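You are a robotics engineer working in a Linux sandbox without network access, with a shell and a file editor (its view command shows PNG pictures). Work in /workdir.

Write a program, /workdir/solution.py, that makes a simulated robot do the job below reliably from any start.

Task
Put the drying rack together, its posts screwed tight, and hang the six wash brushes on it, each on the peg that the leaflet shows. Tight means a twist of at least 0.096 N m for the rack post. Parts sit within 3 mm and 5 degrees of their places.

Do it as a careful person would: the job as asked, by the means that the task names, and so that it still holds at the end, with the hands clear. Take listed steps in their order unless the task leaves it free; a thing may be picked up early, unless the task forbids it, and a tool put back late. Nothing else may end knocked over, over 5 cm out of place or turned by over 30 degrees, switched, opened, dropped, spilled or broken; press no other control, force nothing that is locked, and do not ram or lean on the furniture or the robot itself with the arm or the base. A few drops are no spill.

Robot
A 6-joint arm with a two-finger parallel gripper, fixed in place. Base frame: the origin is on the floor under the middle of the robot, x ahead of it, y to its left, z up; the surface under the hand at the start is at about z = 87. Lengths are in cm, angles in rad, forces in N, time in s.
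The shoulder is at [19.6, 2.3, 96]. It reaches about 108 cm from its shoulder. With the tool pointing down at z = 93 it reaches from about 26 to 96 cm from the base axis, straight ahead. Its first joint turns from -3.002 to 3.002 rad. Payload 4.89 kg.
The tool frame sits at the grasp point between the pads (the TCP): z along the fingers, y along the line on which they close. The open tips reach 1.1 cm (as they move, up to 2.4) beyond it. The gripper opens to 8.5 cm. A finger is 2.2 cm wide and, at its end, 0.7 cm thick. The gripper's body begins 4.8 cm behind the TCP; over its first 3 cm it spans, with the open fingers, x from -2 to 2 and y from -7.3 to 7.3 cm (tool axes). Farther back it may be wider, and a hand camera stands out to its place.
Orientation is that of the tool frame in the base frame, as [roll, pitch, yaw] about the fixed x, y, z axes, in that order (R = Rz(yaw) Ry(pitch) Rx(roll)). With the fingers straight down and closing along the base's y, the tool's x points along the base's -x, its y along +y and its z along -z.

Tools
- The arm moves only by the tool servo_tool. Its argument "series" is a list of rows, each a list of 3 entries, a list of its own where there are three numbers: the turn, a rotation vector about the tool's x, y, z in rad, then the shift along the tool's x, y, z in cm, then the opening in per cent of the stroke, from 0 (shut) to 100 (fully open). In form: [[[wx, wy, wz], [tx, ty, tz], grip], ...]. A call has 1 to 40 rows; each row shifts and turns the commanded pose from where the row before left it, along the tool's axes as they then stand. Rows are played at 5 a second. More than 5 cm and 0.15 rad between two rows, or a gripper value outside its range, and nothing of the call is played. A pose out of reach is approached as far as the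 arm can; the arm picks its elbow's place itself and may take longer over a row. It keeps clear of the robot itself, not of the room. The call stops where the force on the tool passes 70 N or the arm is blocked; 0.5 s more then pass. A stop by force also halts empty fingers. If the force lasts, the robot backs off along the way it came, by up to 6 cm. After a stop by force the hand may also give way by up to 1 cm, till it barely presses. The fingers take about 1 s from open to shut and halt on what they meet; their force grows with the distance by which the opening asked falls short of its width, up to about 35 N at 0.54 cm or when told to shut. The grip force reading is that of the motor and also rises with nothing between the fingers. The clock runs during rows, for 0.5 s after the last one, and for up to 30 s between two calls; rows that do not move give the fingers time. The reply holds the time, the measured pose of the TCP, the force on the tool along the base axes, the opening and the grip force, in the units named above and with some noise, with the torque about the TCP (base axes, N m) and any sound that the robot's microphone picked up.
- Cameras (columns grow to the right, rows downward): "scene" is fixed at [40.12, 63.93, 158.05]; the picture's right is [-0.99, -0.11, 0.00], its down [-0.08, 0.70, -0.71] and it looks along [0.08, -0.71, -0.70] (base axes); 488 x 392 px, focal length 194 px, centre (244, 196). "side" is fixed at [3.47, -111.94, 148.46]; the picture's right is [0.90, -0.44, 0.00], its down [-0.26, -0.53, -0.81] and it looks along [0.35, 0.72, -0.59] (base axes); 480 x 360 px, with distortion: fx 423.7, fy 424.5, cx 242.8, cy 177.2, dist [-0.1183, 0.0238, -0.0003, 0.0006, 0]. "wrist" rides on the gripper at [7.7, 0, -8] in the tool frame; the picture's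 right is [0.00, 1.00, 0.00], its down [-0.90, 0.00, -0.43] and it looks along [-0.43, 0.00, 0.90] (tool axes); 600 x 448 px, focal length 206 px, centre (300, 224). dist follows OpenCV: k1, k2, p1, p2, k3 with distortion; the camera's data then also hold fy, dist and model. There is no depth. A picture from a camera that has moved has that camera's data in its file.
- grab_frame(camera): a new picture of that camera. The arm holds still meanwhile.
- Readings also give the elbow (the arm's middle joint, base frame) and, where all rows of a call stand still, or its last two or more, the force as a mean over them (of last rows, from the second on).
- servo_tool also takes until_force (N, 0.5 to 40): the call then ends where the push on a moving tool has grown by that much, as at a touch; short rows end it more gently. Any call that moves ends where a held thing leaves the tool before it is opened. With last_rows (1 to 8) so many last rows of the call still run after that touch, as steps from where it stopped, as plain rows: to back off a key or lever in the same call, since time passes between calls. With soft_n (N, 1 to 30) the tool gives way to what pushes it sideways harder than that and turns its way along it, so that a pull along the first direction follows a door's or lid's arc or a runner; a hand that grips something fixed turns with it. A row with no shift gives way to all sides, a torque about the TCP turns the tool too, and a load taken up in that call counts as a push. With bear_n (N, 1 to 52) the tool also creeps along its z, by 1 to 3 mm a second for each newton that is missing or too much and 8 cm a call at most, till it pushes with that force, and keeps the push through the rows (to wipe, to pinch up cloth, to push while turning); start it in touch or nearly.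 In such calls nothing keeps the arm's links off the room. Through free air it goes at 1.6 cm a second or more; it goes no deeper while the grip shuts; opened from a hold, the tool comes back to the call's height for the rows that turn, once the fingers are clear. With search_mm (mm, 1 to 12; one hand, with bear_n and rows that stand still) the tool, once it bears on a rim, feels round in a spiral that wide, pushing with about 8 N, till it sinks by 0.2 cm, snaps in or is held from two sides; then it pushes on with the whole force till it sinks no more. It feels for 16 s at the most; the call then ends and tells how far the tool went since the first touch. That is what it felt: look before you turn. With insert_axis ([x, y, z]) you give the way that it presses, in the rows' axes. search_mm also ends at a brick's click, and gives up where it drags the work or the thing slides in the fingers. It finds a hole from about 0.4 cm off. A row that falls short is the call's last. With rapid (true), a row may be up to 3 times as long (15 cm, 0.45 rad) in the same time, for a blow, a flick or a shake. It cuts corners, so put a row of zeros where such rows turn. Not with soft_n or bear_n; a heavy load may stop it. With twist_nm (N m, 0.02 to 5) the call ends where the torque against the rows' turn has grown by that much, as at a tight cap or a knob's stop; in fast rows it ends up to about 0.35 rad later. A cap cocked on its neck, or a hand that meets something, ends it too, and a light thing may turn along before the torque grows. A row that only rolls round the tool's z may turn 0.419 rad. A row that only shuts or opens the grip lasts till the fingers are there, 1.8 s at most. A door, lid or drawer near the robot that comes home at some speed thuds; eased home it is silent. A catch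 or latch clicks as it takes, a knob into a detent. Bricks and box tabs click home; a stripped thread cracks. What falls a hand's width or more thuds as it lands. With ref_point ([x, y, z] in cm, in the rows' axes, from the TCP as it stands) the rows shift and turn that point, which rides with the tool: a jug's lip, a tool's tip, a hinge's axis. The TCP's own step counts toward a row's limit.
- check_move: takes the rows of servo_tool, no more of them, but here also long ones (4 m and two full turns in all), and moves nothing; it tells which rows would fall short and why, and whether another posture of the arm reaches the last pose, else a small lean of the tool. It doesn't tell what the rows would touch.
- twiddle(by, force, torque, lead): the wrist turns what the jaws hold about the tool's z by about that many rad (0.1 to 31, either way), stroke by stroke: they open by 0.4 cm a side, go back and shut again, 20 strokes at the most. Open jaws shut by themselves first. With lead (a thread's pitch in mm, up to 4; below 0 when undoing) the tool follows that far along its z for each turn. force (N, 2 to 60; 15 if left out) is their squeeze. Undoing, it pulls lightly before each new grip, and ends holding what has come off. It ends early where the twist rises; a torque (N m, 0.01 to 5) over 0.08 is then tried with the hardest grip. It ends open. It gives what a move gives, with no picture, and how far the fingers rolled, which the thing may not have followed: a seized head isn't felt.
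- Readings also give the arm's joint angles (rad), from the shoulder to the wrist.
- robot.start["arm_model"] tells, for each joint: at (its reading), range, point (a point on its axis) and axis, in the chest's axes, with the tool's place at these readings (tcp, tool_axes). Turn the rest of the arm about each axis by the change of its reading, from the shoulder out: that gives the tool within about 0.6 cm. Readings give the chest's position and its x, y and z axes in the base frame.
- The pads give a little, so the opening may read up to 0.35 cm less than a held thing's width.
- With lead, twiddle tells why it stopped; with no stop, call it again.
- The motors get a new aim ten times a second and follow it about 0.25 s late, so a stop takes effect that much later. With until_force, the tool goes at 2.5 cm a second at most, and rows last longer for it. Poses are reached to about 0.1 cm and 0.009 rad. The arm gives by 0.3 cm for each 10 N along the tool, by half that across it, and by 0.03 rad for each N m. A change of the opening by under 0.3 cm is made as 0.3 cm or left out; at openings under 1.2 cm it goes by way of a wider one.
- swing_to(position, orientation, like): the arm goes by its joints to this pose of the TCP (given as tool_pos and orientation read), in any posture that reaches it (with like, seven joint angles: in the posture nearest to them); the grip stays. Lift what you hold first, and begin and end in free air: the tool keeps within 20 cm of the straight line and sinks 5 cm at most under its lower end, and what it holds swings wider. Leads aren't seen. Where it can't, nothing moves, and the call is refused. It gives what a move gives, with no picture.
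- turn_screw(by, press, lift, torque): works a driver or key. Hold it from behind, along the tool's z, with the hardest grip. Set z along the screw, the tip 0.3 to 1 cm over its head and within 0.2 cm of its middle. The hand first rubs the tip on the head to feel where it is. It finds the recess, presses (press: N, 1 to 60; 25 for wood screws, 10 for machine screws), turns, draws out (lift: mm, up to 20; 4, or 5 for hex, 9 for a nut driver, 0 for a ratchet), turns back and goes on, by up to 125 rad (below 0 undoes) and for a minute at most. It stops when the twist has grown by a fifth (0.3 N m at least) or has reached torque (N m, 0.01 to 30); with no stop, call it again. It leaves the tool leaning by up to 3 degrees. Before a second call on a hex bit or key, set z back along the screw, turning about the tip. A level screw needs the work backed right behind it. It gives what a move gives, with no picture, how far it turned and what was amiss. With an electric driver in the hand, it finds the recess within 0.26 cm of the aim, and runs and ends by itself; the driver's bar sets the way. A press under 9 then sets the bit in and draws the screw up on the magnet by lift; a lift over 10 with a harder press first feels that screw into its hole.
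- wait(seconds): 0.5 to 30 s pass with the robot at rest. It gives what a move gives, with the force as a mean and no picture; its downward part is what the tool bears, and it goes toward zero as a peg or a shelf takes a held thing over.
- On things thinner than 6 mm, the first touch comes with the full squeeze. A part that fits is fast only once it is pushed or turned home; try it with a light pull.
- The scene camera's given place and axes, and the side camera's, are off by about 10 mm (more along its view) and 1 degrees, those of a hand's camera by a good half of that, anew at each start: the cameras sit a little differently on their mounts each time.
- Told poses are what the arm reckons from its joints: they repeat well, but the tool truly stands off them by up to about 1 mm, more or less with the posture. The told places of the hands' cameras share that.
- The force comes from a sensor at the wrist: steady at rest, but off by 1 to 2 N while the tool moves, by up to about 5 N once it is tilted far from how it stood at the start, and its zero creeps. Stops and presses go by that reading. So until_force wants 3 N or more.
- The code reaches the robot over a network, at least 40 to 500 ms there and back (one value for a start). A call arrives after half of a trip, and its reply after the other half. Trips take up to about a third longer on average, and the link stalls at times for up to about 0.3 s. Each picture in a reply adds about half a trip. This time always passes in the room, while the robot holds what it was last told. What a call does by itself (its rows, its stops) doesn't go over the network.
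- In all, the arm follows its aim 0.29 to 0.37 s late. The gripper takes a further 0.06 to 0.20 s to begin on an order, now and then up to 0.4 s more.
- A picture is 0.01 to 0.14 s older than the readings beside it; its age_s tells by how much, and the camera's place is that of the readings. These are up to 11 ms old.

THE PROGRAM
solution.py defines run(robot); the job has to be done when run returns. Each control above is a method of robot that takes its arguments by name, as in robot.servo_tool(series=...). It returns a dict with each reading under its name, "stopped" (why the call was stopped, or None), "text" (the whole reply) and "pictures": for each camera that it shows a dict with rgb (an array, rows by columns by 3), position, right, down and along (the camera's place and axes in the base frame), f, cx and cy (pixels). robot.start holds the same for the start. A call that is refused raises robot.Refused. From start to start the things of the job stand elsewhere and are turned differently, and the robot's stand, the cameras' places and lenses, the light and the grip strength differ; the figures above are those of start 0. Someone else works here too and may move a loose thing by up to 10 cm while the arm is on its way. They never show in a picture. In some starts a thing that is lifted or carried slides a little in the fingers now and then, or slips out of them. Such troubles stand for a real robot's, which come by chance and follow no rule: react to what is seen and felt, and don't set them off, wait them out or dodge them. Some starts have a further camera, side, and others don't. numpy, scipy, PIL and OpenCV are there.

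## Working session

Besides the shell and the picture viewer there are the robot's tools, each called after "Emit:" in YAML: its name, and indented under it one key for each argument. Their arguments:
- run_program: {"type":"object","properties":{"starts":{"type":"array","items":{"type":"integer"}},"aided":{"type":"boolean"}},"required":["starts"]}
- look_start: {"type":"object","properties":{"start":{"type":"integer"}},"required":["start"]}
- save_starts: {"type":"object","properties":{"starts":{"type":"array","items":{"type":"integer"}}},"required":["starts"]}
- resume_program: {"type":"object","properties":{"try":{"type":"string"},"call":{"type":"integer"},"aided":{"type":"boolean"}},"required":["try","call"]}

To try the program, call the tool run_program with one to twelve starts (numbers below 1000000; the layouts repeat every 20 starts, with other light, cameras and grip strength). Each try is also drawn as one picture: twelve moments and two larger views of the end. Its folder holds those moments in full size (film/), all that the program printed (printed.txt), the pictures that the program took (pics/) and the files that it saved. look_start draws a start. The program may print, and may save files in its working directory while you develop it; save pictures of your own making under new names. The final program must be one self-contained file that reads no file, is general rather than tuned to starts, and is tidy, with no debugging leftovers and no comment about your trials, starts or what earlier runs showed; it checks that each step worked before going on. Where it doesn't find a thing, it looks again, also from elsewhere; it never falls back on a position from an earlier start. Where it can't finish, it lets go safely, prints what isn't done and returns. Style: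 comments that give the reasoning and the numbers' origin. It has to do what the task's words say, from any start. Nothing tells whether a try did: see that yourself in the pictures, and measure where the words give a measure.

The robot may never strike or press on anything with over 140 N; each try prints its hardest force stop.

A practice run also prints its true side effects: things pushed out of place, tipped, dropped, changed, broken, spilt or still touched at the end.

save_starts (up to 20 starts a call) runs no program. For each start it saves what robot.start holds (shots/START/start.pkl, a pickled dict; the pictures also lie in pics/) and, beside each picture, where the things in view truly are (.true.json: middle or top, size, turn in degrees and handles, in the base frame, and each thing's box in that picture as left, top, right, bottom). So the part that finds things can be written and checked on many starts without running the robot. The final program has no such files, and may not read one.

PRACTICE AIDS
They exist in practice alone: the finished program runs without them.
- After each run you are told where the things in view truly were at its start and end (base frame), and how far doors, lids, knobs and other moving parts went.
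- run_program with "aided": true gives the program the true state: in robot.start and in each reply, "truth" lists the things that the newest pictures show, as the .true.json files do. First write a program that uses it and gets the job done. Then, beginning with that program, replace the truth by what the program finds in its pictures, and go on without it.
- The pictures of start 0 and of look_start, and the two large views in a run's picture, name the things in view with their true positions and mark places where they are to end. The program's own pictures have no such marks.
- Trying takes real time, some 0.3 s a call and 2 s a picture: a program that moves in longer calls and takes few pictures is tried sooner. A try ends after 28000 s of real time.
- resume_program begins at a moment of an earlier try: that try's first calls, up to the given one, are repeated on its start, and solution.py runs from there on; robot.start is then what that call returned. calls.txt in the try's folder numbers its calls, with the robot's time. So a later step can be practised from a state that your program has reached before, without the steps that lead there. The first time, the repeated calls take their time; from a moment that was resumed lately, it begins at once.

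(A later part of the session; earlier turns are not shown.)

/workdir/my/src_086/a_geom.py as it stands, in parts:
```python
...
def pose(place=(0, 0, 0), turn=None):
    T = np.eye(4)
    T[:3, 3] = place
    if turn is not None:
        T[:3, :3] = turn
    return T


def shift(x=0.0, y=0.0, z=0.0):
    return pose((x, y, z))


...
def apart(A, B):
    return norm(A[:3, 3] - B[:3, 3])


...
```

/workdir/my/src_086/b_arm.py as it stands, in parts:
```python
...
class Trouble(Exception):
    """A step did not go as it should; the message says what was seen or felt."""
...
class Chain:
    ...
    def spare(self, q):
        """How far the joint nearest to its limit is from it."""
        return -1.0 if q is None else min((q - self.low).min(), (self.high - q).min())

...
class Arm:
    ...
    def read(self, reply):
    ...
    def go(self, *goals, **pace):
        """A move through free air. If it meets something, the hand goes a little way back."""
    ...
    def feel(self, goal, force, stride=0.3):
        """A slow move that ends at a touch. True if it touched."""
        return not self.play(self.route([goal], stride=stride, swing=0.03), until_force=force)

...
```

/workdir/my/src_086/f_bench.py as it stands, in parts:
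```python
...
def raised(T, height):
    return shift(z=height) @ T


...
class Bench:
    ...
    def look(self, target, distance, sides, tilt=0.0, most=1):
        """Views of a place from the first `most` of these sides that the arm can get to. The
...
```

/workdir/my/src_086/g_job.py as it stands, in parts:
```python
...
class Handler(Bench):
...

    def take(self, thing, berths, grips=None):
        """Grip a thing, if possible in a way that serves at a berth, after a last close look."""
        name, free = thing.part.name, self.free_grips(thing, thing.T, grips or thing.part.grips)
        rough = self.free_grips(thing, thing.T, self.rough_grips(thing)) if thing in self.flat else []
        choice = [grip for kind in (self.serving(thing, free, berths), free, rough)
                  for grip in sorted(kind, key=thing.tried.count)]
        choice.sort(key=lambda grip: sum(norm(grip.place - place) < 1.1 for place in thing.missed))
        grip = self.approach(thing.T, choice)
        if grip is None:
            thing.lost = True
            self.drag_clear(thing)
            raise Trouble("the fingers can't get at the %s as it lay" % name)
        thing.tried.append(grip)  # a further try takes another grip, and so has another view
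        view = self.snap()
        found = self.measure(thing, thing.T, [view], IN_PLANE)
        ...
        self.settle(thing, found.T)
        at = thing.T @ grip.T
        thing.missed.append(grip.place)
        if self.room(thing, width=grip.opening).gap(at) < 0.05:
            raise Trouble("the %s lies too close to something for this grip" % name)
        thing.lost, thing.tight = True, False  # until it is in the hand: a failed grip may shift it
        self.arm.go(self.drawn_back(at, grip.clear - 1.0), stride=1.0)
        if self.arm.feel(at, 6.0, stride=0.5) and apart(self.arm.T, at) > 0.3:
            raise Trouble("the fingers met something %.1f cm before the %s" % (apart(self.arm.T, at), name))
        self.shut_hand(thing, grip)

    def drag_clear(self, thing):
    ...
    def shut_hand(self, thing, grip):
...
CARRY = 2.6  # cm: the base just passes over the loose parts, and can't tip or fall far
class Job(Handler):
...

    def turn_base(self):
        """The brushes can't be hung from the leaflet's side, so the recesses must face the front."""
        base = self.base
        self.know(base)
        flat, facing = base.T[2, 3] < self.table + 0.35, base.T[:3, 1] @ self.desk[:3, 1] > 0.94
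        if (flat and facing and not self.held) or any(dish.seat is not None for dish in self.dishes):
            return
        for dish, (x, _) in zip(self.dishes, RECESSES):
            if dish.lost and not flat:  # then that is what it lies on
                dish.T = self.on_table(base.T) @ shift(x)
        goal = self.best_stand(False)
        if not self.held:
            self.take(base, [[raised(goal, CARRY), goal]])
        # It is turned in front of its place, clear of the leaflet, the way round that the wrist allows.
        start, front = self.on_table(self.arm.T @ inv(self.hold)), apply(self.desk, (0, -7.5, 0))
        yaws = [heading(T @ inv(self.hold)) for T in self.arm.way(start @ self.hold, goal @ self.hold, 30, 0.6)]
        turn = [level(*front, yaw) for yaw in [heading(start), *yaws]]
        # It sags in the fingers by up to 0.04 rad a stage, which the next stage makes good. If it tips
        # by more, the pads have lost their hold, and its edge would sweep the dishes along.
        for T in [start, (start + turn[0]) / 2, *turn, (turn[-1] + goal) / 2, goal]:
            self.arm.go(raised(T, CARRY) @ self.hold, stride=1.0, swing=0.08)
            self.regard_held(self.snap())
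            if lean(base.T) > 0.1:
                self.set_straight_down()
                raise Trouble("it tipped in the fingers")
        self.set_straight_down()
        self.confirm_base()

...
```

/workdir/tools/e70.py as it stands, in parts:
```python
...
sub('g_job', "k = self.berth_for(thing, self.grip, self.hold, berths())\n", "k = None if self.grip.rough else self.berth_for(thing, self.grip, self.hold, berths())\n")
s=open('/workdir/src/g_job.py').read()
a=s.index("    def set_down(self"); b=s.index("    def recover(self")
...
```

Emit:
resume_program:
  try: "087_start519"
  call: 30

```text
start 519: the program ran to its end; ended at 570 s after 285 calls; force stops 0; side effects: none; picture: runs/090_start519/film.png
truly, at the start (base frame, cm): drying rack base middle [50.1, -58.6, 88.6], turned 91.0 degrees; drip dish middle [37.6, -54.5, 87.8], turned -62.0 degrees; drip dish middle [36.0, -68.5, 87.8], turned -63.0 degrees; peg rail middle [26.5, -64.5, 87.8], turned -92.0 degrees; red wash brush middle [33.2, -36.8, 88.5], turned -84.0 degrees; yellow wash brush middle [32.1, -24.5, 88.5], turned -84.0 degrees; green wash brush middle [34.5, -44.9, 88.5], turned -84.0 degrees; blue wash brush middle [32.9, -28.5, 88.5], turned -84.0 degrees; white wash brush middle [34.5, -40.7, 88.5], turned -84.0 degrees; black wash brush middle [33.8, -32.6, 88.5], turned -84.0 degrees; rack post middle [48.3, -29.8, 97.6], turned -99.0 degrees; rack post middle [47.3, -36.1, 97.6], turned -99.0 degrees; lid middle [62.0, -29.0, 103.7], turned 180.0 degrees; glass storage jar middle [62.0, -29.0, 95.2], turned 180.0 degrees; post holder middle [47.8, -32.9, 88.1], turned -99.0 degrees; brush rest middle [34.2, -34.6, 87.6], turned -84.0 degrees
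truly, at the end (base frame, cm): drying rack base middle [50.6, -58.6, 88.6], turned 92.0 degrees; drip dish middle [37.6, -54.5, 87.8], turned -62.0 degrees; drip dish middle [36.0, -68.5, 87.8], turned -63.0 degrees; peg rail middle [26.5, -64.5, 87.8], turned -92.0 degrees; red wash brush middle [33.2, -36.8, 88.5], turned -84.0 degrees; yellow wash brush middle [32.1, -24.5, 88.5], turned -84.0 degrees; green wash brush middle [34.5, -44.9, 88.5], turned -84.0 degrees; blue wash brush middle [32.9, -28.5, 88.5], turned -84.0 degrees; white wash brush middle [34.5, -40.7, 88.5], turned -84.0 degrees; black wash brush middle [33.8, -32.6, 88.5], turned -84.0 degrees; rack post middle [48.3, -29.8, 97.6], turned -99.0 degrees; rack post middle [47.3, -36.1, 97.6], turned -99.0 degrees; drying rack leaflet middle [67.2, -61.5, 100.3], turned -90.0 degrees; dropper middle [40.0, -83.0, 87.7], turned -160.0 degrees; art cupboard drawer middle [42.6, -55.0, 73.9], slid to 0.0 (shut 0.0, open 44.5); post holder middle [47.8, -32.9, 88.1], turned -99.0 degrees
truly, parts that move: art cupboard drawer slides from 0 (shut) to 445 (open) mm: 0 at the start, 0 to 0 on the way, 0 at the end
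                                                                                                                                                                                                                                                                                                                                                                                                                                                                                                                                                                                                                                                                                                                                                                                                                                                                                                                                                                                                                                                                                                                                                                                                                                                                                 
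[np.float64(-0.16), [5.9, -1.3, -0.1]]
(0.55, 0.0, 0, 19.2, [0.01, -0.81, 3.7], [0.026, 0.026, 0.028, 0.028, 0.028, 0.029])
[np.float64(-0.17), [6.9, -0.8, 1.0]]
(0.55, 0.0, 3.141592653589793, 19.4, [0.06, -0.79, 3.69], [0.01, 0.02, 0.021, 0.021, 0.021, 0.022])
[np.float64(-0.17), [7.4, -0.3, 2.9]]
(0.55, -0.06, 0, 19.4, [-0.01, -0.86, 3.7], [0.042, 0.045, 0.046, 0.046, 0.047, 0.048])
[np.float64(-0.2), [8.2, -0.9, 2.9]]
(0.55, -0.06, 3.141592653589793, 19.2, [0.06, -0.82, 3.7], [0.04, 0.043, 0.043, 0.044, 0.044, 0.044])
[np.float64(-0.19), [6.2, -0.8, 0.5]]
(0.55, 0.05, 0, 19.5, [-0.01, -0.84, 3.74], [0.035, 0.038, 0.04, 0.04, 0.041, 0.041])
[np.float64(-0.2), [5.9, -0.1, 0.3]]
(0.55, 0.05, 3.141592653589793, 19.6, [0.05, -0.77, 3.72], [0.013, 0.015, 0.015, 0.015, 0.016, 0.016])
[np.float64(-0.18), [-0.5, -0.2, 0.8]]
(0.0, 0.0, 0, 19.7, [0.03, -1.73, 4.48], [0.109, 0.347])
[np.float64(-0.17), [0.1, 0.2, 2.7]]
(0.0, -0.06, 3.141592653589793, 19.3, [-0.01, -1.98, 3.9], [0.112, 0.453])
[np.float64(-0.21), [6.7, -0.4, 0.5]]
(0.55, 0.0, 0, 19.6, [0.0, -0.81, 3.7], [0.021, 0.022, 0.022, 0.023, 0.023, 0.023])
[np.float64(-0.21), [6.1, 0.8, 0.9]]
(0.55, 0.0, 3.141592653589793, 19.8, [0.08, -0.82, 3.7], [0.039, 0.042, 0.043, 0.042, 0.044, 0.043])
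cpu 61
```

```bash
cd /workdir && python3 - <<'E'
p='src/g_job.py'; s=open(p).read()
s=s.replace('''    def take(self, thing, berths, grips=None):
        """Grip a thing, if possible in a way that serves at a berth, after a last close look."""
        name, free''','''    def take(self, thing, berths, grips=None):
        self.shut_hand(thing, self.reach(thing, berths, grips))

    def reach(self, thing, berths, grips=None):
        """Put the open fingers round a thing, after a last close look, and return the grip that
        they are set for: if possible one that serves at a berth."""
        name, free''')
s=s.replace('''            raise Trouble("the fingers met something %.1f cm before the %s" % (apart(self.arm.T, at), name))
        self.shut_hand(thing, grip)
''','''            raise Trouble("the fingers met something %.1f cm before the %s" % (apart(self.arm.T, at), name))
        return grip
''')
s=s.replace('''    def turn_base(self):
''','''    def take_base(self, goal):
        """The base's weight hangs 1.1 cm behind the pads' middle even at best, and would turn it out
        of a weak grip unless the fingers stand on the recesses' floors and against their back walls.
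        So they feel for the one, and close the 0.25 cm to the other with as much to spare."""
        base = self.base
        grip = self.reach(base, [[raised(goal, CARRY), goal]])
        self.arm.feel(raised(self.arm.aim, -0.6), 3.0, stride=0.1)
        self.arm.go(pose(0.55 * base.T[:3, 1]) @ self.arm.T, stride=0.2)
        base.T = base.T @ shift(y=0.25)
        self.shut_hand(base, grip)

    def turn_base(self):
''')
s=s.replace('''            self.take(base, [[raised(goal, CARRY), goal]])
''','''            self.take_base(goal)
''')
open(p,'w').write(s)
E
./dev.sh; sed -n 200,421p src/f_bench.py
```

```text
            else:
                guesses = search_lying(thing.part, raised(rest, self.table), views, centre, half)
            guesses = [T for T in guesses if self.plausible(thing, T)][:6]
            fits += [self.measure(thing, T, views, doubt) for T in guesses]
        return sorted((found for found in fits if self.plausible(thing, found.T)), key=lambda found: -found.merit)

    # Finding the desk, and the camera's true place.

    def sight_base(self, view, centre, half):
        """The base as one view shows it, while the camera's place is still in doubt."""
        guesses = search_lying(BASE, shift(z=self.table), [view], centre, half)[:4]
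        fits = []
        for T in guesses + [self.base.T] * (not self.base.lost):
            T = self.measure(self.base, T, [view], (1.2, 2.0, 0.015, 0.03)).T
            # Glare burns the red out of the table, but not out of the dark base: so leave such pixels out.
            views = [view.balanced(apply(self.desk_at(T), BARE), BASE.blocks(T), 240)]
            fits.append(self.measure(self.base, T, views, (0.1, 0.1, 0.1, 0.01, 0.01, 0.01), np.eye(4)))
        return max([found for found in fits if found.count > 200], key=lambda found: found.merit, default=Fit(None))

    def sweep(self, direction):
        """A view outward from 50 cm off the foot, high over whatever stands on the table."""
        place = self.arm.chain.foot * (1, 1, 0) + (50 * np.cos(direction), 50 * np.sin(direction), self.table + 31)
        return self.view_from(pose(place) @ hand_turn(direction + np.pi, -0.35))

    def find_desk(self):
        foot = self.arm.chain.foot
        swing = PAST_MAST - self.arm.reply["joint angles"][0]
        if swing > 0:  # with its elbow caught behind the mast, the arm can't rise
            self.arm.go(pose(foot) @ spin(Z, swing) @ pose(-foot) @ self.arm.T)
        first = bearing(self.arm.T[:3, 3] - foot)
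        self.base.lost = True
        for swing in (0.0, 0.5, -0.5, 1.0, -1.0, 1.5, -1.5, 2.0, -2.0):
            view = self.sweep(first + swing)
            if view is None:
                continue
            eye, along = view.camera[:3, 3], view.camera[:3, 2]
            found = self.sight_base(view, eye + along * (self.table - eye[2]) / along[2], 45)
            if found.merit > 0.45:
                view = self.sweep(bearing(found.T[:3, 3] - foot)) or view
                found = self.sight_base(view, found.T[:3, 3], 20)
            if found.merit > 0.55:
                break
        else:
            raise Trouble("the rack's base is nowhere to be seen")
        self.set_desk(self.on_table(found.T))
        self.calibrate_camera()

    def desk_at(self, T):
        """The desk's axes are those of the base as first found, at T, with y away from the robot."""
        return T if apply(inv(T), self.arm.chain.foot)[1] < 0 else T @ spin(Z, np.pi)

    def set_desk(self, T):
        """Box in the table, the wall and the leaflet, which leans back at 53 degrees from just behind
        the base. Until the survey, all to the left of the base counts as high as a post."""
        self.settle(self.base, T)
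        self.desk = desk = self.desk_at(T)
        self.bare = apply(desk, BARE)
        self.fixtures = [block((-200, -32, -50), (200, 40, 0), desk), block((-200, 28, 0), (200, 60, 100), desk),
                         block((-27, 0, -20), (27, 36, 0), desk @ shift(y=6) @ spin(X, np.radians(53))),
                         block((-55, -14, 0), (-16, 30, 20.5), desk)]

    def calibrate_camera(self):
        """Sight the base from several sides, tilts and distances; from afar first, as the
        camera's error may put the base 3 cm from where it seems to be."""
        base, views = self.base, []
        for distance, tilt, sides, most in ((32, 0.0, (0, 1.6, -1.6, 0.9, -0.9), 3), (28, 0.45, (0.3, -0.8, 1.2), 1),
                                            (18, 0.0, (-1.2, 1.2, 0, 2.0, -2.0), 2), (18, 0.45, (0.8, -0.5, 0), 1),
                                            (20, -0.25, (0, 0.8, -0.8), 1)):
            new = self.look(base.middle - 3 * self.desk[:3, 1], distance, sides, tilt, most)
            sightings = [(view, self.sight_base(view, base.middle, 16)) for view in new]
            sightings = self.sight_again(views, 0.4) + [pair for pair in sightings if pair[1].merit > 0.55]
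            views = [view for view, _ in sightings]
            if len(sightings) >= 2:
                last = sightings[-1][1].T
                self.settle(base, calibrate(self.lens, level(*last[:2, 3], base.T[2, 3], heading(last)), sightings)[0])
                self.desk = raised(self.desk, base.T[2, 3] - self.table)
        self.lens.doubt_px = 4
        sightings = self.sight_again(views, 0.2)
        T, agreeing = calibrate(self.lens, base.T, sightings) if len(sightings) >= 5 else (None, 0)
        if agreeing < 5:
            self.lens = Lens(self.lens.told)
            self.sweep(bearing(self.arm.T[:3, 3] - self.arm.chain.foot))  # back up over everything, to begin anew
            self.forget_desk()
            raise Trouble("only %d views of the base agree" % agreeing)
        self.set_desk(T)
        # The views leave the height in doubt by 0.2 cm, and with it the camera's own; a touch doesn't.
        self.set_desk(calibrate(self.lens, raised(T, self.touch_base()), sightings, 0.01)[0])

    def sight_again(self, views, doubt):
        fits = [fit([(BASE.edges, view)], self.base.T, np.repeat([doubt, doubt / 40], 3)) for view in views]
        return [(view, found) for view, found in zip(views, fits) if found.merit > 0.55]

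    def touch_base(self):
        """How much higher than it looks a light touch finds the base's top, between the studs."""
        tips = tip_reach(self.arm.fingers(1.4))
        place = apply(self.base.T, (0, STUDS[0][1], BASE_TOP + tips))
        room, poses = self.room(), (pose(place) @ hand_turn(self.inward(place) + side) for side in ROUND)
        at = next((T for T in poses if room.gap(raised(T, 1.5), raised(T, 4)) > 1.0), None)
        if at is None:
            return 0.0
        self.travel(raised(at, 1.5))
        touched = self.arm.feel(raised(at, -0.8), 4.0, stride=0.15)
        higher = self.arm.T[2, 3] - at[2, 3]
        self.arm.go(raised(at, 4))
        if not touched or higher > 0.7:
            raise Trouble("the base's top is not felt where it is seen")
        return higher

    # Finding the things.

    def overview(self, side=0.0):
        """Views of the desk's middle and of its left, from 40 cm and from the front."""
        views = []
        for place, swing in (((-2, -10, 0), 0.0), ((-26, -8, 0), 0.0), ((-18, -6, 0), -1.0)):
            target = apply(self.desk, place)
            front = self.from_front(target) + swing + side
            views += self.look(target, 40, (front, front + 0.5, front - 0.5, 0.0))
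        return views

    def review(self, views, centre, half):
        """Check the loose things that these views show, and search them for those that are missing."""
        loose = [thing for thing in self.things if thing.seat is None and thing not in (self.base, self.held)]
        for thing in loose:
            if not thing.lost:
                found = self.measure(thing, thing.T, views, IN_PLANE)
                thing.lost = found.count > 100 and not found.good
        for thing in loose:
            if thing.lost:
                rest = None if thing in self.posts else shift(z=ON_REST) if thing in self.brushes else np.eye(4)
                fits = self.spot(thing, views, centre, half, [rest])
                if fits and fits[0].merit > 0.52:
                    self.settle(thing, fits[0].T)

    def survey(self):
        self.review(self.overview(), apply(self.desk, (-12, -8, 0)), 36)
        for post in self.posts:
            if post.lost:
                self.find(post)
        # Behind the posts, 6 cm or more from them, stands a jar that is 18 cm high.
        behind = max(apply(inv(self.desk), post.middle)[1] for post in self.posts) + 5.0
        self.fixtures[-1] = block((-55, behind, 0), (-22, 30, 18.2), self.desk)
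        for twins in (self.dishes, self.posts):
            twins.sort(key=lambda thing: np.inf if thing.lost else thing.middle @ self.desk[:3, 0])

    def find(self, thing):
        """Look for a thing that may not be where it was: first round there, then all over the desk."""
        part, last = thing.part, thing.T
        rests = [raised(rest, z) for rest in part.rests for z in (0.0, 1.3)] + [None] * (part is POST)
        for attempt in range(4):
            round_there = attempt % 2 == 0 and last is not None
            if round_there:
                centre, half = np.r_[thing.middle[:2], self.table], 22
                views = self.look(centre, 34, np.array([0.8, -0.8, 0, 0.4, -0.4]) + 0.3 * attempt, -0.1, 2)
            else:
                centre, half = apply(self.desk, (-10, -5, 0)), 42
                views = self.overview(0.35 * (attempt - 1))
            if not views:
                continue
            fits = []
            if last is not None:
                fits = [self.follow(thing, views, [(last, (far, far, 0.1 * far, 0.1 * far)) for far in (0.5, 1.2)])]
            if all(found.merit < 0.58 for found in fits):
                fits += self.spot(thing, views, centre, half, rests, (0.6, 0.8, 0.1, 0.05))
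            if all(found.merit < 0.58 for found in fits) and part is POST and round_there:
                leaning = [T for T in search_leaning(views, centre, 14) if self.plausible(thing, T)]
                fits += [self.end_for_end(thing, T, views) for T in leaning[:3]]
            guesses = [found.T for found in sorted(fits, key=lambda found: -found.merit) if found.merit > 0.2]
            for _ in range(2):
                if not guesses:
                    break
                thing.T = guesses[0]
                near = [norm(apply(T, part.middle) - thing.middle) < 6 for T in guesses]
                tilt = -0.25 if thing.middle[2] < self.table + 5 else -0.5
                close = self.look(thing.middle, 22, (0.8, -0.8, 0, 1.6, -1.6), tilt, 2) or views
                found = self.tumbled(thing, list(itertools.compress(guesses, near))[:3], views, close)
                if found.merit > 0.5:
                    self.settle(thing, self.levelled(thing, found, close).T)
                    return self.review(views, centre, half)
                guesses = [T for T, tried in zip(guesses, near) if not tried]
            thing.T = last
        raise Missing("the %s is nowhere to be seen" % part.name)

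    def tumbled(self, thing, guesses, views, close):
        """Fit a thing that may have fallen on or against something: as guessed, and unless that
        fits well, also rolled and pitched."""
        best, middle = Fit(None), pose(thing.part.middle)
        for pitch, roll in itertools.product((0, 0.3, -0.3), (0, 0.5, -0.5, 1.0, -1.0)):
            for T in guesses:
                start = T @ middle @ spin(Y, pitch) @ spin(X, roll) @ inv(middle)
                found = self.measure(thing, start, views + close, (0.5, 0.8, 0.2, 0.05))
                found = self.measure(thing, found.T, close, (0.2, 0.2, 0.05, 0.02))
                if found.merit > best.merit + 0.03:
                    best = found
            if best.merit > 0.62 or thing not in self.flat:
                break
        if thing.part is POST and best.T is not None and lean(best.T) > 0.15:
            best = self.measure(thing, self.end_for_end(thing, best.T, views + close).T, close, (0.2, 0.2, 0.05, 0.02))
        return best

    def end_for_end(self, post, T, views):
        """A fallen post's flanks fit anywhere along it, and either way round: its pin and its foot decide."""
        def merit(found):
            ends = rate([(POST_ENDS, view) for view in views], found.T)
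            return found.score + ends.hits / max(ends.count, 1)

        starts = (post_pose(apply(T, POST.middle), way * T[:3, 2]) @ shift(z=along - POST.middle[2])
                  for way in (1, -1) for along in np.arange(-3.6, 3.7, 0.4))
        return max((self.measure(post, start, views, (0.2, 0.2, 0.05, 0.02)) for start in starts), key=merit)

    def levelled(self, thing, found, views):
        """The same fit with the thing lying flat or standing upright, unless that fits worse."""
        if thing is self.base and found.T[2, 3] < self.table + 0.35:  # on a dish it would be 0.65 higher
            return Fit(self.on_table(found.T))
        middle = pose(apply(found.T, thing.part.middle))
        for rest in [np.eye(4), *thing.part.rests]:
            up = found.T[:3, :3] @ rest[2, :3]
            if up[2] > 0.97:
                T = middle @ spin(unit(np.cross(up, Z)), np.arccos(min(up[2], 1))) @ inv(middle) @ found.T
                flat = self.measure(thing, T, views, (0.15, 0.15, 0.0, 0.02))
                if flat.merit > found.merit - 0.03:
                    return flat
        return found
```

Emit:
run_program:
  starts: [519,511,531,491,559,565]

```text
start 519: the program ran to its end; ended at 788 s after 303 calls; force stops 0; side effects: none; picture: runs/091_start519/film.png
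truly, at the start (base frame, cm): drying rack base middle [50.1, -58.6, 88.6], turned 91.0 degrees; drip dish middle [37.6, -54.5, 87.8], turned -62.0 degrees; drip dish middle [36.0, -68.5, 87.8], turned -63.0 degrees; peg rail middle [26.5, -64.5, 87.8], turned -92.0 degrees; red wash brush middle [33.2, -36.8, 88.5], turned -84.0 degrees; yellow wash brush middle [32.1, -24.5, 88.5], turned -84.0 degrees; green wash brush middle [34.5, -44.9, 88.5], turned -84.0 degrees; blue wash brush middle [32.9, -28.5, 88.5], turned -84.0 degrees; white wash brush middle [34.5, -40.7, 88.5], turned -84.0 degrees; black wash brush middle [33.8, -32.6, 88.5], turned -84.0 degrees; rack post middle [48.3, -29.8, 97.6], turned -99.0 degrees; rack post middle [47.3, -36.1, 97.6], turned -99.0 degrees; lid middle [62.0, -29.0, 103.7], turned 180.0 degrees; glass storage jar middle [62.0, -29.0, 95.2], turned 180.0 degrees; post holder middle [47.8, -32.9, 88.1], turned -99.0 degrees; brush rest middle [34.2, -34.6, 87.6], turned -84.0 degrees
truly, at the end (base frame, cm): drying rack base middle [49.5, -58.5, 88.6], turned -90.0 degrees; drip dish middle [47.8, -52.7, 89.1], turned -90.0 degrees; drip dish middle [47.9, -64.3, 89.1], turned -89.0 degrees; peg rail middle [50.4, -58.5, 106.6], turned -90.0 degrees; red wash brush middle [49.1, -48.9, 99.6], turned -89.0 degrees; yellow wash brush middle [49.3, -52.8, 99.8], turned -90.0 degrees; green wash brush middle [49.2, -56.6, 100.0], turned -89.0 degrees; blue wash brush middle [49.2, -60.4, 100.2], turned -90.0 degrees; white wash brush middle [49.4, -64.2, 100.4], turned -90.0 degrees; black wash brush middle [49.2, -68.0, 100.6], turned -90.0 degrees; rack post middle [52.0, -50.9, 98.4], turned 83.0 degrees; rack post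 middle [52.1, -66.1, 98.4], turned 82.0 degrees; drying rack leaflet middle [67.2, -61.5, 100.3], turned -90.0 degrees; lid middle [62.0, -29.0, 103.7], turned 180.0 degrees; brush rest middle [34.2, -34.6, 87.6], turned -84.0 degrees; post holder middle [47.8, -32.9, 88.1], turned -99.0 degrees
truly, parts that move: art cupboard drawer slides from 0 (shut) to 445 (open) mm: 0 at the start, 0 to 0 on the way, 0 at the end
53 100.086]
      fit white brush v[93] s0.72 l0.98 n158 step [ 0.032  0.017 -0.062 -0.018 -0.029  0.   ] mid [ 49.316 -64.19  100.543]
      fit white brush v[94] s0.69 l0.64 n269 step [ 0.028  0.132 -0.034  0.049 -0.033  0.004] mid [ 49.31 -64.09 100.54]
      fit black brush v[93] s0.72 l0.71 n190 step [-0.24  -0.004 -0.28   0.004 -0.013 -0.002] mid [ 49.483 -67.994 100.469]
      fit black brush v[94] s0.70 l0.42 n239 step [-0.12  -0.323 -0.332  0.01  -0.005 -0.007] mid [ 49.493 -68.286 100.589]
The rack is built, and the brushes hang on it.
                                                                                                                                                                                                                                                                                                                                                                                                                                                                                                                                                                                                                                                                                                                                                                                                                                                                                                                                                                                                                                                                                                                                                                                                                                                                                                                                                                                                                                                                           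                                                                                                                                                                                                                                                                                                                                                                                                                                                                                                 
#148 rail: the rail is not where it was
cpu 89

start 511: the program ran to its end; ended at 866 s after 314 calls; force stops 0; side effects: none; picture: runs/091_start511/film.png
truly, at the start (base frame, cm): drying rack base middle [78.8, -24.4, 88.6], turned 97.0 degrees; drip dish middle [67.7, -20.5, 87.8], turned -87.0 degrees; drip dish middle [67.6, -36.3, 87.8], turned -90.0 degrees; peg rail middle [57.9, -25.9, 87.8], turned -100.0 degrees; red wash brush middle [60.5, 0.9, 88.5], turned -84.0 degrees; yellow wash brush middle [59.5, 13.2, 88.5], turned -84.0 degrees; green wash brush middle [61.7, -7.2, 88.5], turned -84.0 degrees; blue wash brush middle [60.3, 9.1, 88.5], turned -84.0 degrees; white wash brush middle [61.7, -3.1, 88.5], turned -84.0 degrees; black wash brush middle [61.1, 5.1, 88.5], turned -84.0 degrees; rack post middle [76.3, 3.3, 97.6], turned -94.0 degrees; rack post middle [75.9, -3.1, 97.6], turned -94.0 degrees
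truly, at the end (base frame, cm): drying rack base middle [78.2, -24.2, 88.6], turned -82.0 degrees; drip dish middle [75.6, -18.8, 89.1], turned -81.0 degrees; drip dish middle [77.4, -30.3, 89.1], turned -82.0 degrees; peg rail middle [79.1, -24.1, 106.6], turned -82.0 degrees; red wash brush middle [76.2, -14.9, 99.7], turned -79.0 degrees; yellow wash brush middle [76.7, -18.7, 99.9], turned -84.0 degrees; green wash brush middle [77.3, -22.4, 100.1], turned -80.0 degrees; blue wash brush middle [77.8, -26.2, 100.3], turned -83.0 degrees; white wash brush middle [78.6, -29.9, 100.5], turned -81.0 degrees; black wash brush middle [79.1, -33.7, 100.6], turned -82.0 degrees; rack post middle [79.6, -16.3, 98.4], turned 97.0 degrees; rack post middle [81.8, -31.4, 98.4], turned 100.0 degrees; drying rack leaflet middle [97.3, -26.5, 100.3], turned -90.0 degrees; post holder middle [76.1, 0.1, 88.1], turned -94.0 degrees; lid middle [92.0, 6.0, 103.7], turned -180.0 degrees; dropper middle [70.0, -48.0, 87.7], turned -160.0 degrees
truly, parts that move: art cupboard drawer slides from 0 (shut) to 445 (open) mm: 0 at the start, 0 to 0 on the way, 0 at the end
9 ]
      fit white brush v[94] s0.60 l0.96 n185 step [ 0.124  0.     0.056 -0.004 -0.     0.003] mid [ 78.475 -30.124 100.525]
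      fit white brush v[95] s0.64 l0.81 n262 step [ 0.116 -0.021 -0.114  0.023  0.014 -0.015] mid [ 78.55  -30.03  100.518]
      fit black brush v[94] s0.67 l0.74 n165 step [-0.244 -0.071 -0.438  0.011  0.023  0.006] mid [ 79.399 -33.918 100.358]
      fit black brush v[95] s0.59 l0.47 n239 step [ 0.025 -0.262 -0.32   0.014  0.023  0.014] mid [ 79.318 -34.168 100.627]
The rack is built, and the brushes hang on it.
                                                                                                                                                                                                                                                                                                                                                                                                                                                                                                                                                                                                                                                                                                                                                                                                                                                                                                                                                                                                                                                                                                                                                                                                                                                                                                                                                                                                                                                                                                                                                                                                                                                                                                                                                                                                                                                                                                                                                                            
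#164 rail: the rail is not seen in its place
cpu 88

start 531: the program ran to its end; ended at 769 s after 301 calls; force stops 0; side effects: none; picture: runs/091_start531/film.png
truly, at the start (base frame, cm): drying rack base middle [78.8, -24.4, 88.6], turned 97.0 degrees; drip dish middle [67.7, -20.5, 87.8], turned -87.0 degrees; drip dish middle [67.6, -36.3, 87.8], turned -90.0 degrees; peg rail middle [57.9, -25.9, 87.8], turned -100.0 degrees; red wash brush middle [60.5, 0.9, 88.5], turned -84.0 degrees; yellow wash brush middle [59.5, 13.2, 88.5], turned -84.0 degrees; green wash brush middle [61.7, -7.2, 88.5], turned -84.0 degrees; blue wash brush middle [60.3, 9.1, 88.5], turned -84.0 degrees; white wash brush middle [61.7, -3.1, 88.5], turned -84.0 degrees; black wash brush middle [61.1, 5.1, 88.5], turned -84.0 degrees; rack post middle [76.3, 3.3, 97.6], turned -94.0 degrees; rack post middle [75.9, -3.1, 97.6], turned -94.0 degrees; brush rest middle [61.5, 3.1, 87.6], turned -84.0 degrees; post holder middle [76.1, 0.1, 88.1], turned -94.0 degrees; lid middle [92.0, 6.0, 103.7], turned -180.0 degrees
truly, at the end (base frame, cm): drying rack base middle [78.2, -24.5, 88.6], turned -83.0 degrees; drip dish middle [75.9, -18.9, 89.1], turned -83.0 degrees; drip dish middle [77.3, -30.5, 89.1], turned -83.0 degrees; peg rail middle [79.1, -24.4, 106.6], turned -83.0 degrees; red wash brush middle [76.7, -15.1, 99.6], turned -84.0 degrees; yellow wash brush middle [77.3, -18.9, 99.8], turned -83.0 degrees; green wash brush middle [77.7, -22.7, 100.0], turned -84.0 degrees; blue wash brush middle [78.1, -26.5, 100.2], turned -83.0 degrees; white wash brush middle [78.6, -30.1, 100.4], turned -83.0 degrees; black wash brush middle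 [78.9, -34.1, 100.6], turned -83.0 degrees; rack post middle [79.8, -16.7, 98.4], turned 96.0 degrees; rack post middle [81.6, -31.8, 98.4], turned 98.0 degrees; drying rack leaflet middle [97.3, -26.5, 100.3], turned -90.0 degrees; post holder middle [76.1, 0.1, 88.1], turned -94.0 degrees; lid middle [92.0, 6.0, 103.7], turned -180.0 degrees; brush rest middle [61.5, 3.1, 87.6], turned -84.0 degrees
truly, parts that move: art cupboard drawer slides from 0 (shut) to 445 (open) mm: 0 at the start, 0 to 0 on the way, 0 at the end
]
      fit white brush v[92] s0.63 l0.95 n182 step [ 0.038 -0.068  0.102  0.004 -0.033 -0.004] mid [ 78.436 -30.231 100.571]
      fit white brush v[93] s0.69 l0.88 n265 step [-0.052  0.024 -0.028  0.009 -0.028  0.   ] mid [ 78.534 -30.152 100.48 ]
      fit black brush v[92] s0.68 l0.79 n191 step [-0.177 -0.025 -0.114 -0.005 -0.026  0.022] mid [ 79.056 -34.089 100.556]
      fit black brush v[93] s0.56 l0.55 n239 step [ 0.035 -0.336 -0.292  0.031  0.002  0.   ] mid [ 79.096 -34.275 100.765]
The rack is built, and the brushes hang on it.
                                                                                                                                                                                                                                                                                                                                                                                                                                                                                                                                                                                                                                                                                                                                                                                                                                                                                                                                                                                                                                                                                                                                                                                                                                                                                                                                                                      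                                                                                                                                                                                                                                                                                                                                                                                                                                                                                                                                                                                                      
#224 blue brush: it slipped out of the fingers
cpu 81

start 491: the program ran to its end; ended at 848 s after 339 calls; force stops 0; side effects: none; picture: runs/091_start491/film.png
truly, at the start (base frame, cm): drying rack base middle [78.8, -24.4, 88.6], turned 97.0 degrees; drip dish middle [67.7, -20.5, 87.8], turned -87.0 degrees; drip dish middle [67.6, -36.3, 87.8], turned -90.0 degrees; peg rail middle [57.9, -25.9, 87.8], turned -100.0 degrees; red wash brush middle [60.5, 0.9, 88.5], turned -84.0 degrees; yellow wash brush middle [59.5, 13.2, 88.5], turned -84.0 degrees; green wash brush middle [61.7, -7.2, 88.5], turned -84.0 degrees; blue wash brush middle [60.3, 9.1, 88.5], turned -84.0 degrees; white wash brush middle [61.7, -3.1, 88.5], turned -84.0 degrees; black wash brush middle [61.1, 5.1, 88.5], turned -84.0 degrees; rack post middle [76.3, 3.3, 97.6], turned -94.0 degrees; rack post middle [75.9, -3.1, 97.6], turned -94.0 degrees; brush rest middle [61.5, 3.1, 87.6], turned -84.0 degrees; post holder middle [76.1, 0.1, 88.1], turned -94.0 degrees
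truly, at the end (base frame, cm): drying rack base middle [78.3, -24.5, 88.6], turned -83.0 degrees; drip dish middle [75.9, -19.0, 89.1], turned -83.0 degrees; drip dish middle [77.3, -30.5, 89.1], turned -83.0 degrees; peg rail middle [79.2, -24.4, 106.6], turned -83.0 degrees; red wash brush middle [76.4, -15.2, 99.6], turned -81.0 degrees; yellow wash brush middle [77.2, -18.8, 99.8], turned -83.0 degrees; green wash brush middle [77.6, -22.7, 100.0], turned -81.0 degrees; blue wash brush middle [78.1, -26.4, 100.2], turned -83.0 degrees; white wash brush middle [78.7, -30.2, 100.4], turned -83.0 degrees; black wash brush middle [79.1, -34.0, 100.6], turned -83.0 degrees; rack post middle [79.8, -16.6, 98.4], turned 94.0 degrees; rack post middle [81.7, -31.7, 98.4], turned 94.0 degrees; drying rack leaflet middle [97.3, -26.5, 100.3], turned -90.0 degrees; post holder middle [76.1, 0.1, 88.1], turned -94.0 degrees; lid middle [92.0, 6.0, 103.7], turned -180.0 degrees; dropper middle [70.0, -48.0, 87.7], turned -160.0 degrees
truly, parts that move: art cupboard drawer slides from 0 (shut) to 445 (open) mm: 0 at the start, 0 to 0 on the way, 0 at the end
 fit white brush v[102] s0.57 l0.98 n189 step [ 0.218 -0.055  0.194  0.007 -0.019  0.005] mid [ 78.491 -30.324 100.688]
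      fit white brush v[103] s0.62 l0.72 n266 step [ 0.207  0.035 -0.124  0.013 -0.001 -0.002] mid [ 78.687 -30.168 100.676]
      fit black brush v[102] s0.62 l0.71 n183 step [-0.216 -0.047 -0.388  0.014  0.01   0.012] mid [ 79.4   -34.068 100.453]
      fit black brush v[103] s0.51 l0.23 n243 step [ 0.095 -0.178 -0.268  0.013  0.008  0.011] mid [ 79.31  -34.209 100.765]
The rack is built, and the brushes hang on it.
                                                                                                                                                                                                                                                                                                                                                                                                                                                                                                                                                                                                                                                                                                                                                                                                                                                                                                                                                                                                                                                                                                                                                                                                                                                                                                                                                                                                                                                                                                                                                                                                                                                                                                                                                                                                                                                                                                                                                                            
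#98 right dish: the dish is not seen in its place
cpu 91

start 559: the program ran to its end; ended at 838 s after 308 calls; force stops 0; side effects: none; picture: runs/091_start559/film.png
truly, at the start (base frame, cm): drying rack base middle [50.1, -58.6, 88.6], turned 91.0 degrees; drip dish middle [37.7, -54.5, 87.8], turned -62.0 degrees; drip dish middle [36.0, -68.5, 87.8], turned -63.0 degrees; peg rail middle [26.5, -64.5, 87.8], turned -92.0 degrees; red wash brush middle [33.2, -36.7, 88.5], turned -84.0 degrees; yellow wash brush middle [32.1, -24.5, 88.5], turned -84.0 degrees; green wash brush middle [34.6, -44.8, 88.5], turned -84.0 degrees; blue wash brush middle [32.9, -28.5, 88.5], turned -84.0 degrees; white wash brush middle [34.5, -40.7, 88.5], turned -84.0 degrees; black wash brush middle [33.8, -32.6, 88.5], turned -84.0 degrees; rack post middle [48.3, -29.7, 97.6], turned -99.0 degrees; rack post middle [47.4, -36.1, 97.6], turned -99.0 degrees; brush rest middle [34.2, -34.6, 87.6], turned -84.0 degrees; post holder middle [47.8, -32.9, 88.1], turned -99.0 degrees
truly, at the end (base frame, cm): drying rack base middle [49.6, -58.5, 88.6], turned -89.0 degrees; drip dish middle [47.7, -52.7, 89.1], turned -89.0 degrees; drip dish middle [47.9, -64.3, 89.1], turned -89.0 degrees; peg rail middle [50.4, -58.5, 106.6], turned -89.0 degrees; red wash brush middle [48.9, -49.0, 99.6], turned -89.0 degrees; yellow wash brush middle [49.1, -52.8, 99.8], turned -89.0 degrees; green wash brush middle [49.2, -56.6, 100.0], turned -89.0 degrees; blue wash brush middle [49.2, -60.4, 100.2], turned -89.0 degrees; white wash brush middle [49.3, -64.3, 100.5], turned -90.0 degrees; black wash brush middle [49.1, -68.1, 100.6], turned -89.0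 degrees; rack post middle [52.0, -50.8, 98.4], turned 90.0 degrees; rack post middle [52.1, -66.0, 98.4], turned 89.0 degrees; drying rack leaflet middle [67.3, -61.5, 100.3], turned -90.0 degrees; lid middle [62.0, -29.0, 103.7], turned -180.0 degrees; brush rest middle [34.2, -34.6, 87.6], turned -84.0 degrees; post holder middle [47.8, -32.9, 88.1], turned -99.0 degrees

      fit white brush v[93] s0.73 l0.94 n189 step [ 0.214 -0.088  0.238  0.008 -0.025  0.018] mid [ 49.011 -64.343 100.726]
      fit white brush v[94] s0.69 l0.85 n266 step [ 0.065  0.094 -0.045  0.011 -0.006  0.012] mid [ 49.183 -64.126 100.575]
      fit black brush v[93] s0.76 l0.75 n189 step [-0.25  -0.088 -0.198 -0.001  0.002  0.009] mid [ 49.332 -68.087 100.46 ]
      fit black brush v[94] s0.63 l0.48 n238 step [ 0.063 -0.391 -0.262  0.019  0.019 -0.01 ] mid [ 49.298 -68.287 100.774]
The rack is built, and the brushes hang on it.
                                                                                                                                                                                                                                                                                                                                                                                                                                                                                                                                                                                                                                                                                                                                                                                                                                                                                                                                                                                                                                                                                                                                                                                                                                                                                                                                                                                                                                                                                                                                       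                                                                                                                                                                                                                                                                                                                                                                                                                                     
#211 green brush: it slipped out of the fingers
cpu 83

start 565: the program ran to its end; ended at 910 s after 344 calls; force stops 0; side effects: none; picture: runs/091_start565/film.png
truly, at the start (base frame, cm): drying rack base middle [43.4, -64.3, 88.6], turned 80.0 degrees; drip dish middle [31.3, -56.3, 87.8], turned -100.0 degrees; drip dish middle [31.0, -71.4, 87.8], turned -89.0 degrees; peg rail middle [22.2, -60.9, 87.8], turned 100.0 degrees; red wash brush middle [27.7, -36.9, 88.5], turned -81.0 degrees; yellow wash brush middle [26.1, -24.7, 88.5], turned -81.0 degrees; green wash brush middle [29.4, -45.0, 88.5], turned -81.0 degrees; blue wash brush middle [27.1, -28.7, 88.5], turned -81.0 degrees; white wash brush middle [29.1, -40.9, 88.5], turned -81.0 degrees; black wash brush middle [28.1, -32.7, 88.5], turned -81.0 degrees; rack post middle [42.8, -28.8, 97.6], turned -96.0 degrees; rack post middle [42.2, -35.2, 97.6], turned -96.0 degrees; brush rest middle [28.6, -34.7, 87.6], turned -81.0 degrees; post holder middle [42.5, -32.0, 88.1], turned -96.0 degrees
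truly, at the end (base frame, cm): drying rack base middle [41.0, -63.9, 88.6], turned -95.0 degrees; drip dish middle [39.7, -58.0, 89.1], turned -95.0 degrees; drip dish middle [38.8, -69.6, 89.1], turned -95.0 degrees; peg rail middle [41.9, -64.0, 106.6], turned -95.0 degrees; red wash brush middle [41.3, -54.5, 99.6], turned -95.0 degrees; yellow wash brush middle [40.8, -58.3, 99.8], turned -95.0 degrees; green wash brush middle [40.6, -62.0, 100.0], turned -94.0 degrees; blue wash brush middle [40.4, -65.8, 100.2], turned -95.0 degrees; white wash brush middle [40.3, -69.7, 100.4], turned -96.0 degrees; black wash brush middle [39.7, -73.3, 100.6], turned -95.0 degrees; rack post middle [44.1, -56.6, 98.4], turned 87.0 degrees; rack post middle [42.8, -71.7, 98.4], turned 80.0 degrees; drying rack leaflet middle [62.2, -61.5, 100.3], turned -90.0 degrees; dropper middle [35.0, -83.0, 87.7], turned -160.0 degrees; brush rest middle [28.6, -34.7, 87.6], turned -81.0 degrees; post holder middle [42.5, -32.0, 88.1], turned -96.0 degrees
truly, parts that move: art cupboard drawer slides from 0 (shut) to 445 (open) mm: 0 at the start, 0 to 0 on the way, 0 at the end
4]
      fit white brush v[99] s0.77 l0.96 n179 step [ 0.075 -0.062 -0.052 -0.005 -0.012  0.009] mid [ 40.044 -69.781 100.536]
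      fit white brush v[100] s0.66 l0.71 n270 step [ 0.141  0.143 -0.036 -0.005 -0.004  0.003] mid [ 40.003 -69.535 100.602]
      fit black brush v[99] s0.73 l0.61 n158 step [-0.204 -0.065 -0.126  0.011 -0.007 -0.012] mid [ 39.786 -73.455 100.457]
      fit black brush v[100] s0.66 l0.42 n238 step [-0.078 -0.374 -0.269  0.019  0.007 -0.006] mid [ 39.823 -73.803 100.583]
The rack is built, and the brushes hang on it.
                                                                                                                                                                                                                                                                                                                                                                                                                                                                                                                                                                                                                                                                                                                                                                                                                                                                                                                                                                                                                                                                                                                                                                                                                                                                                                                                                                                                                                                                                                                                                                                                                                                                                                                                                                                                                                                                                                                                                                            
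#57 turn the base: it tipped in the fingers
cpu 90
```

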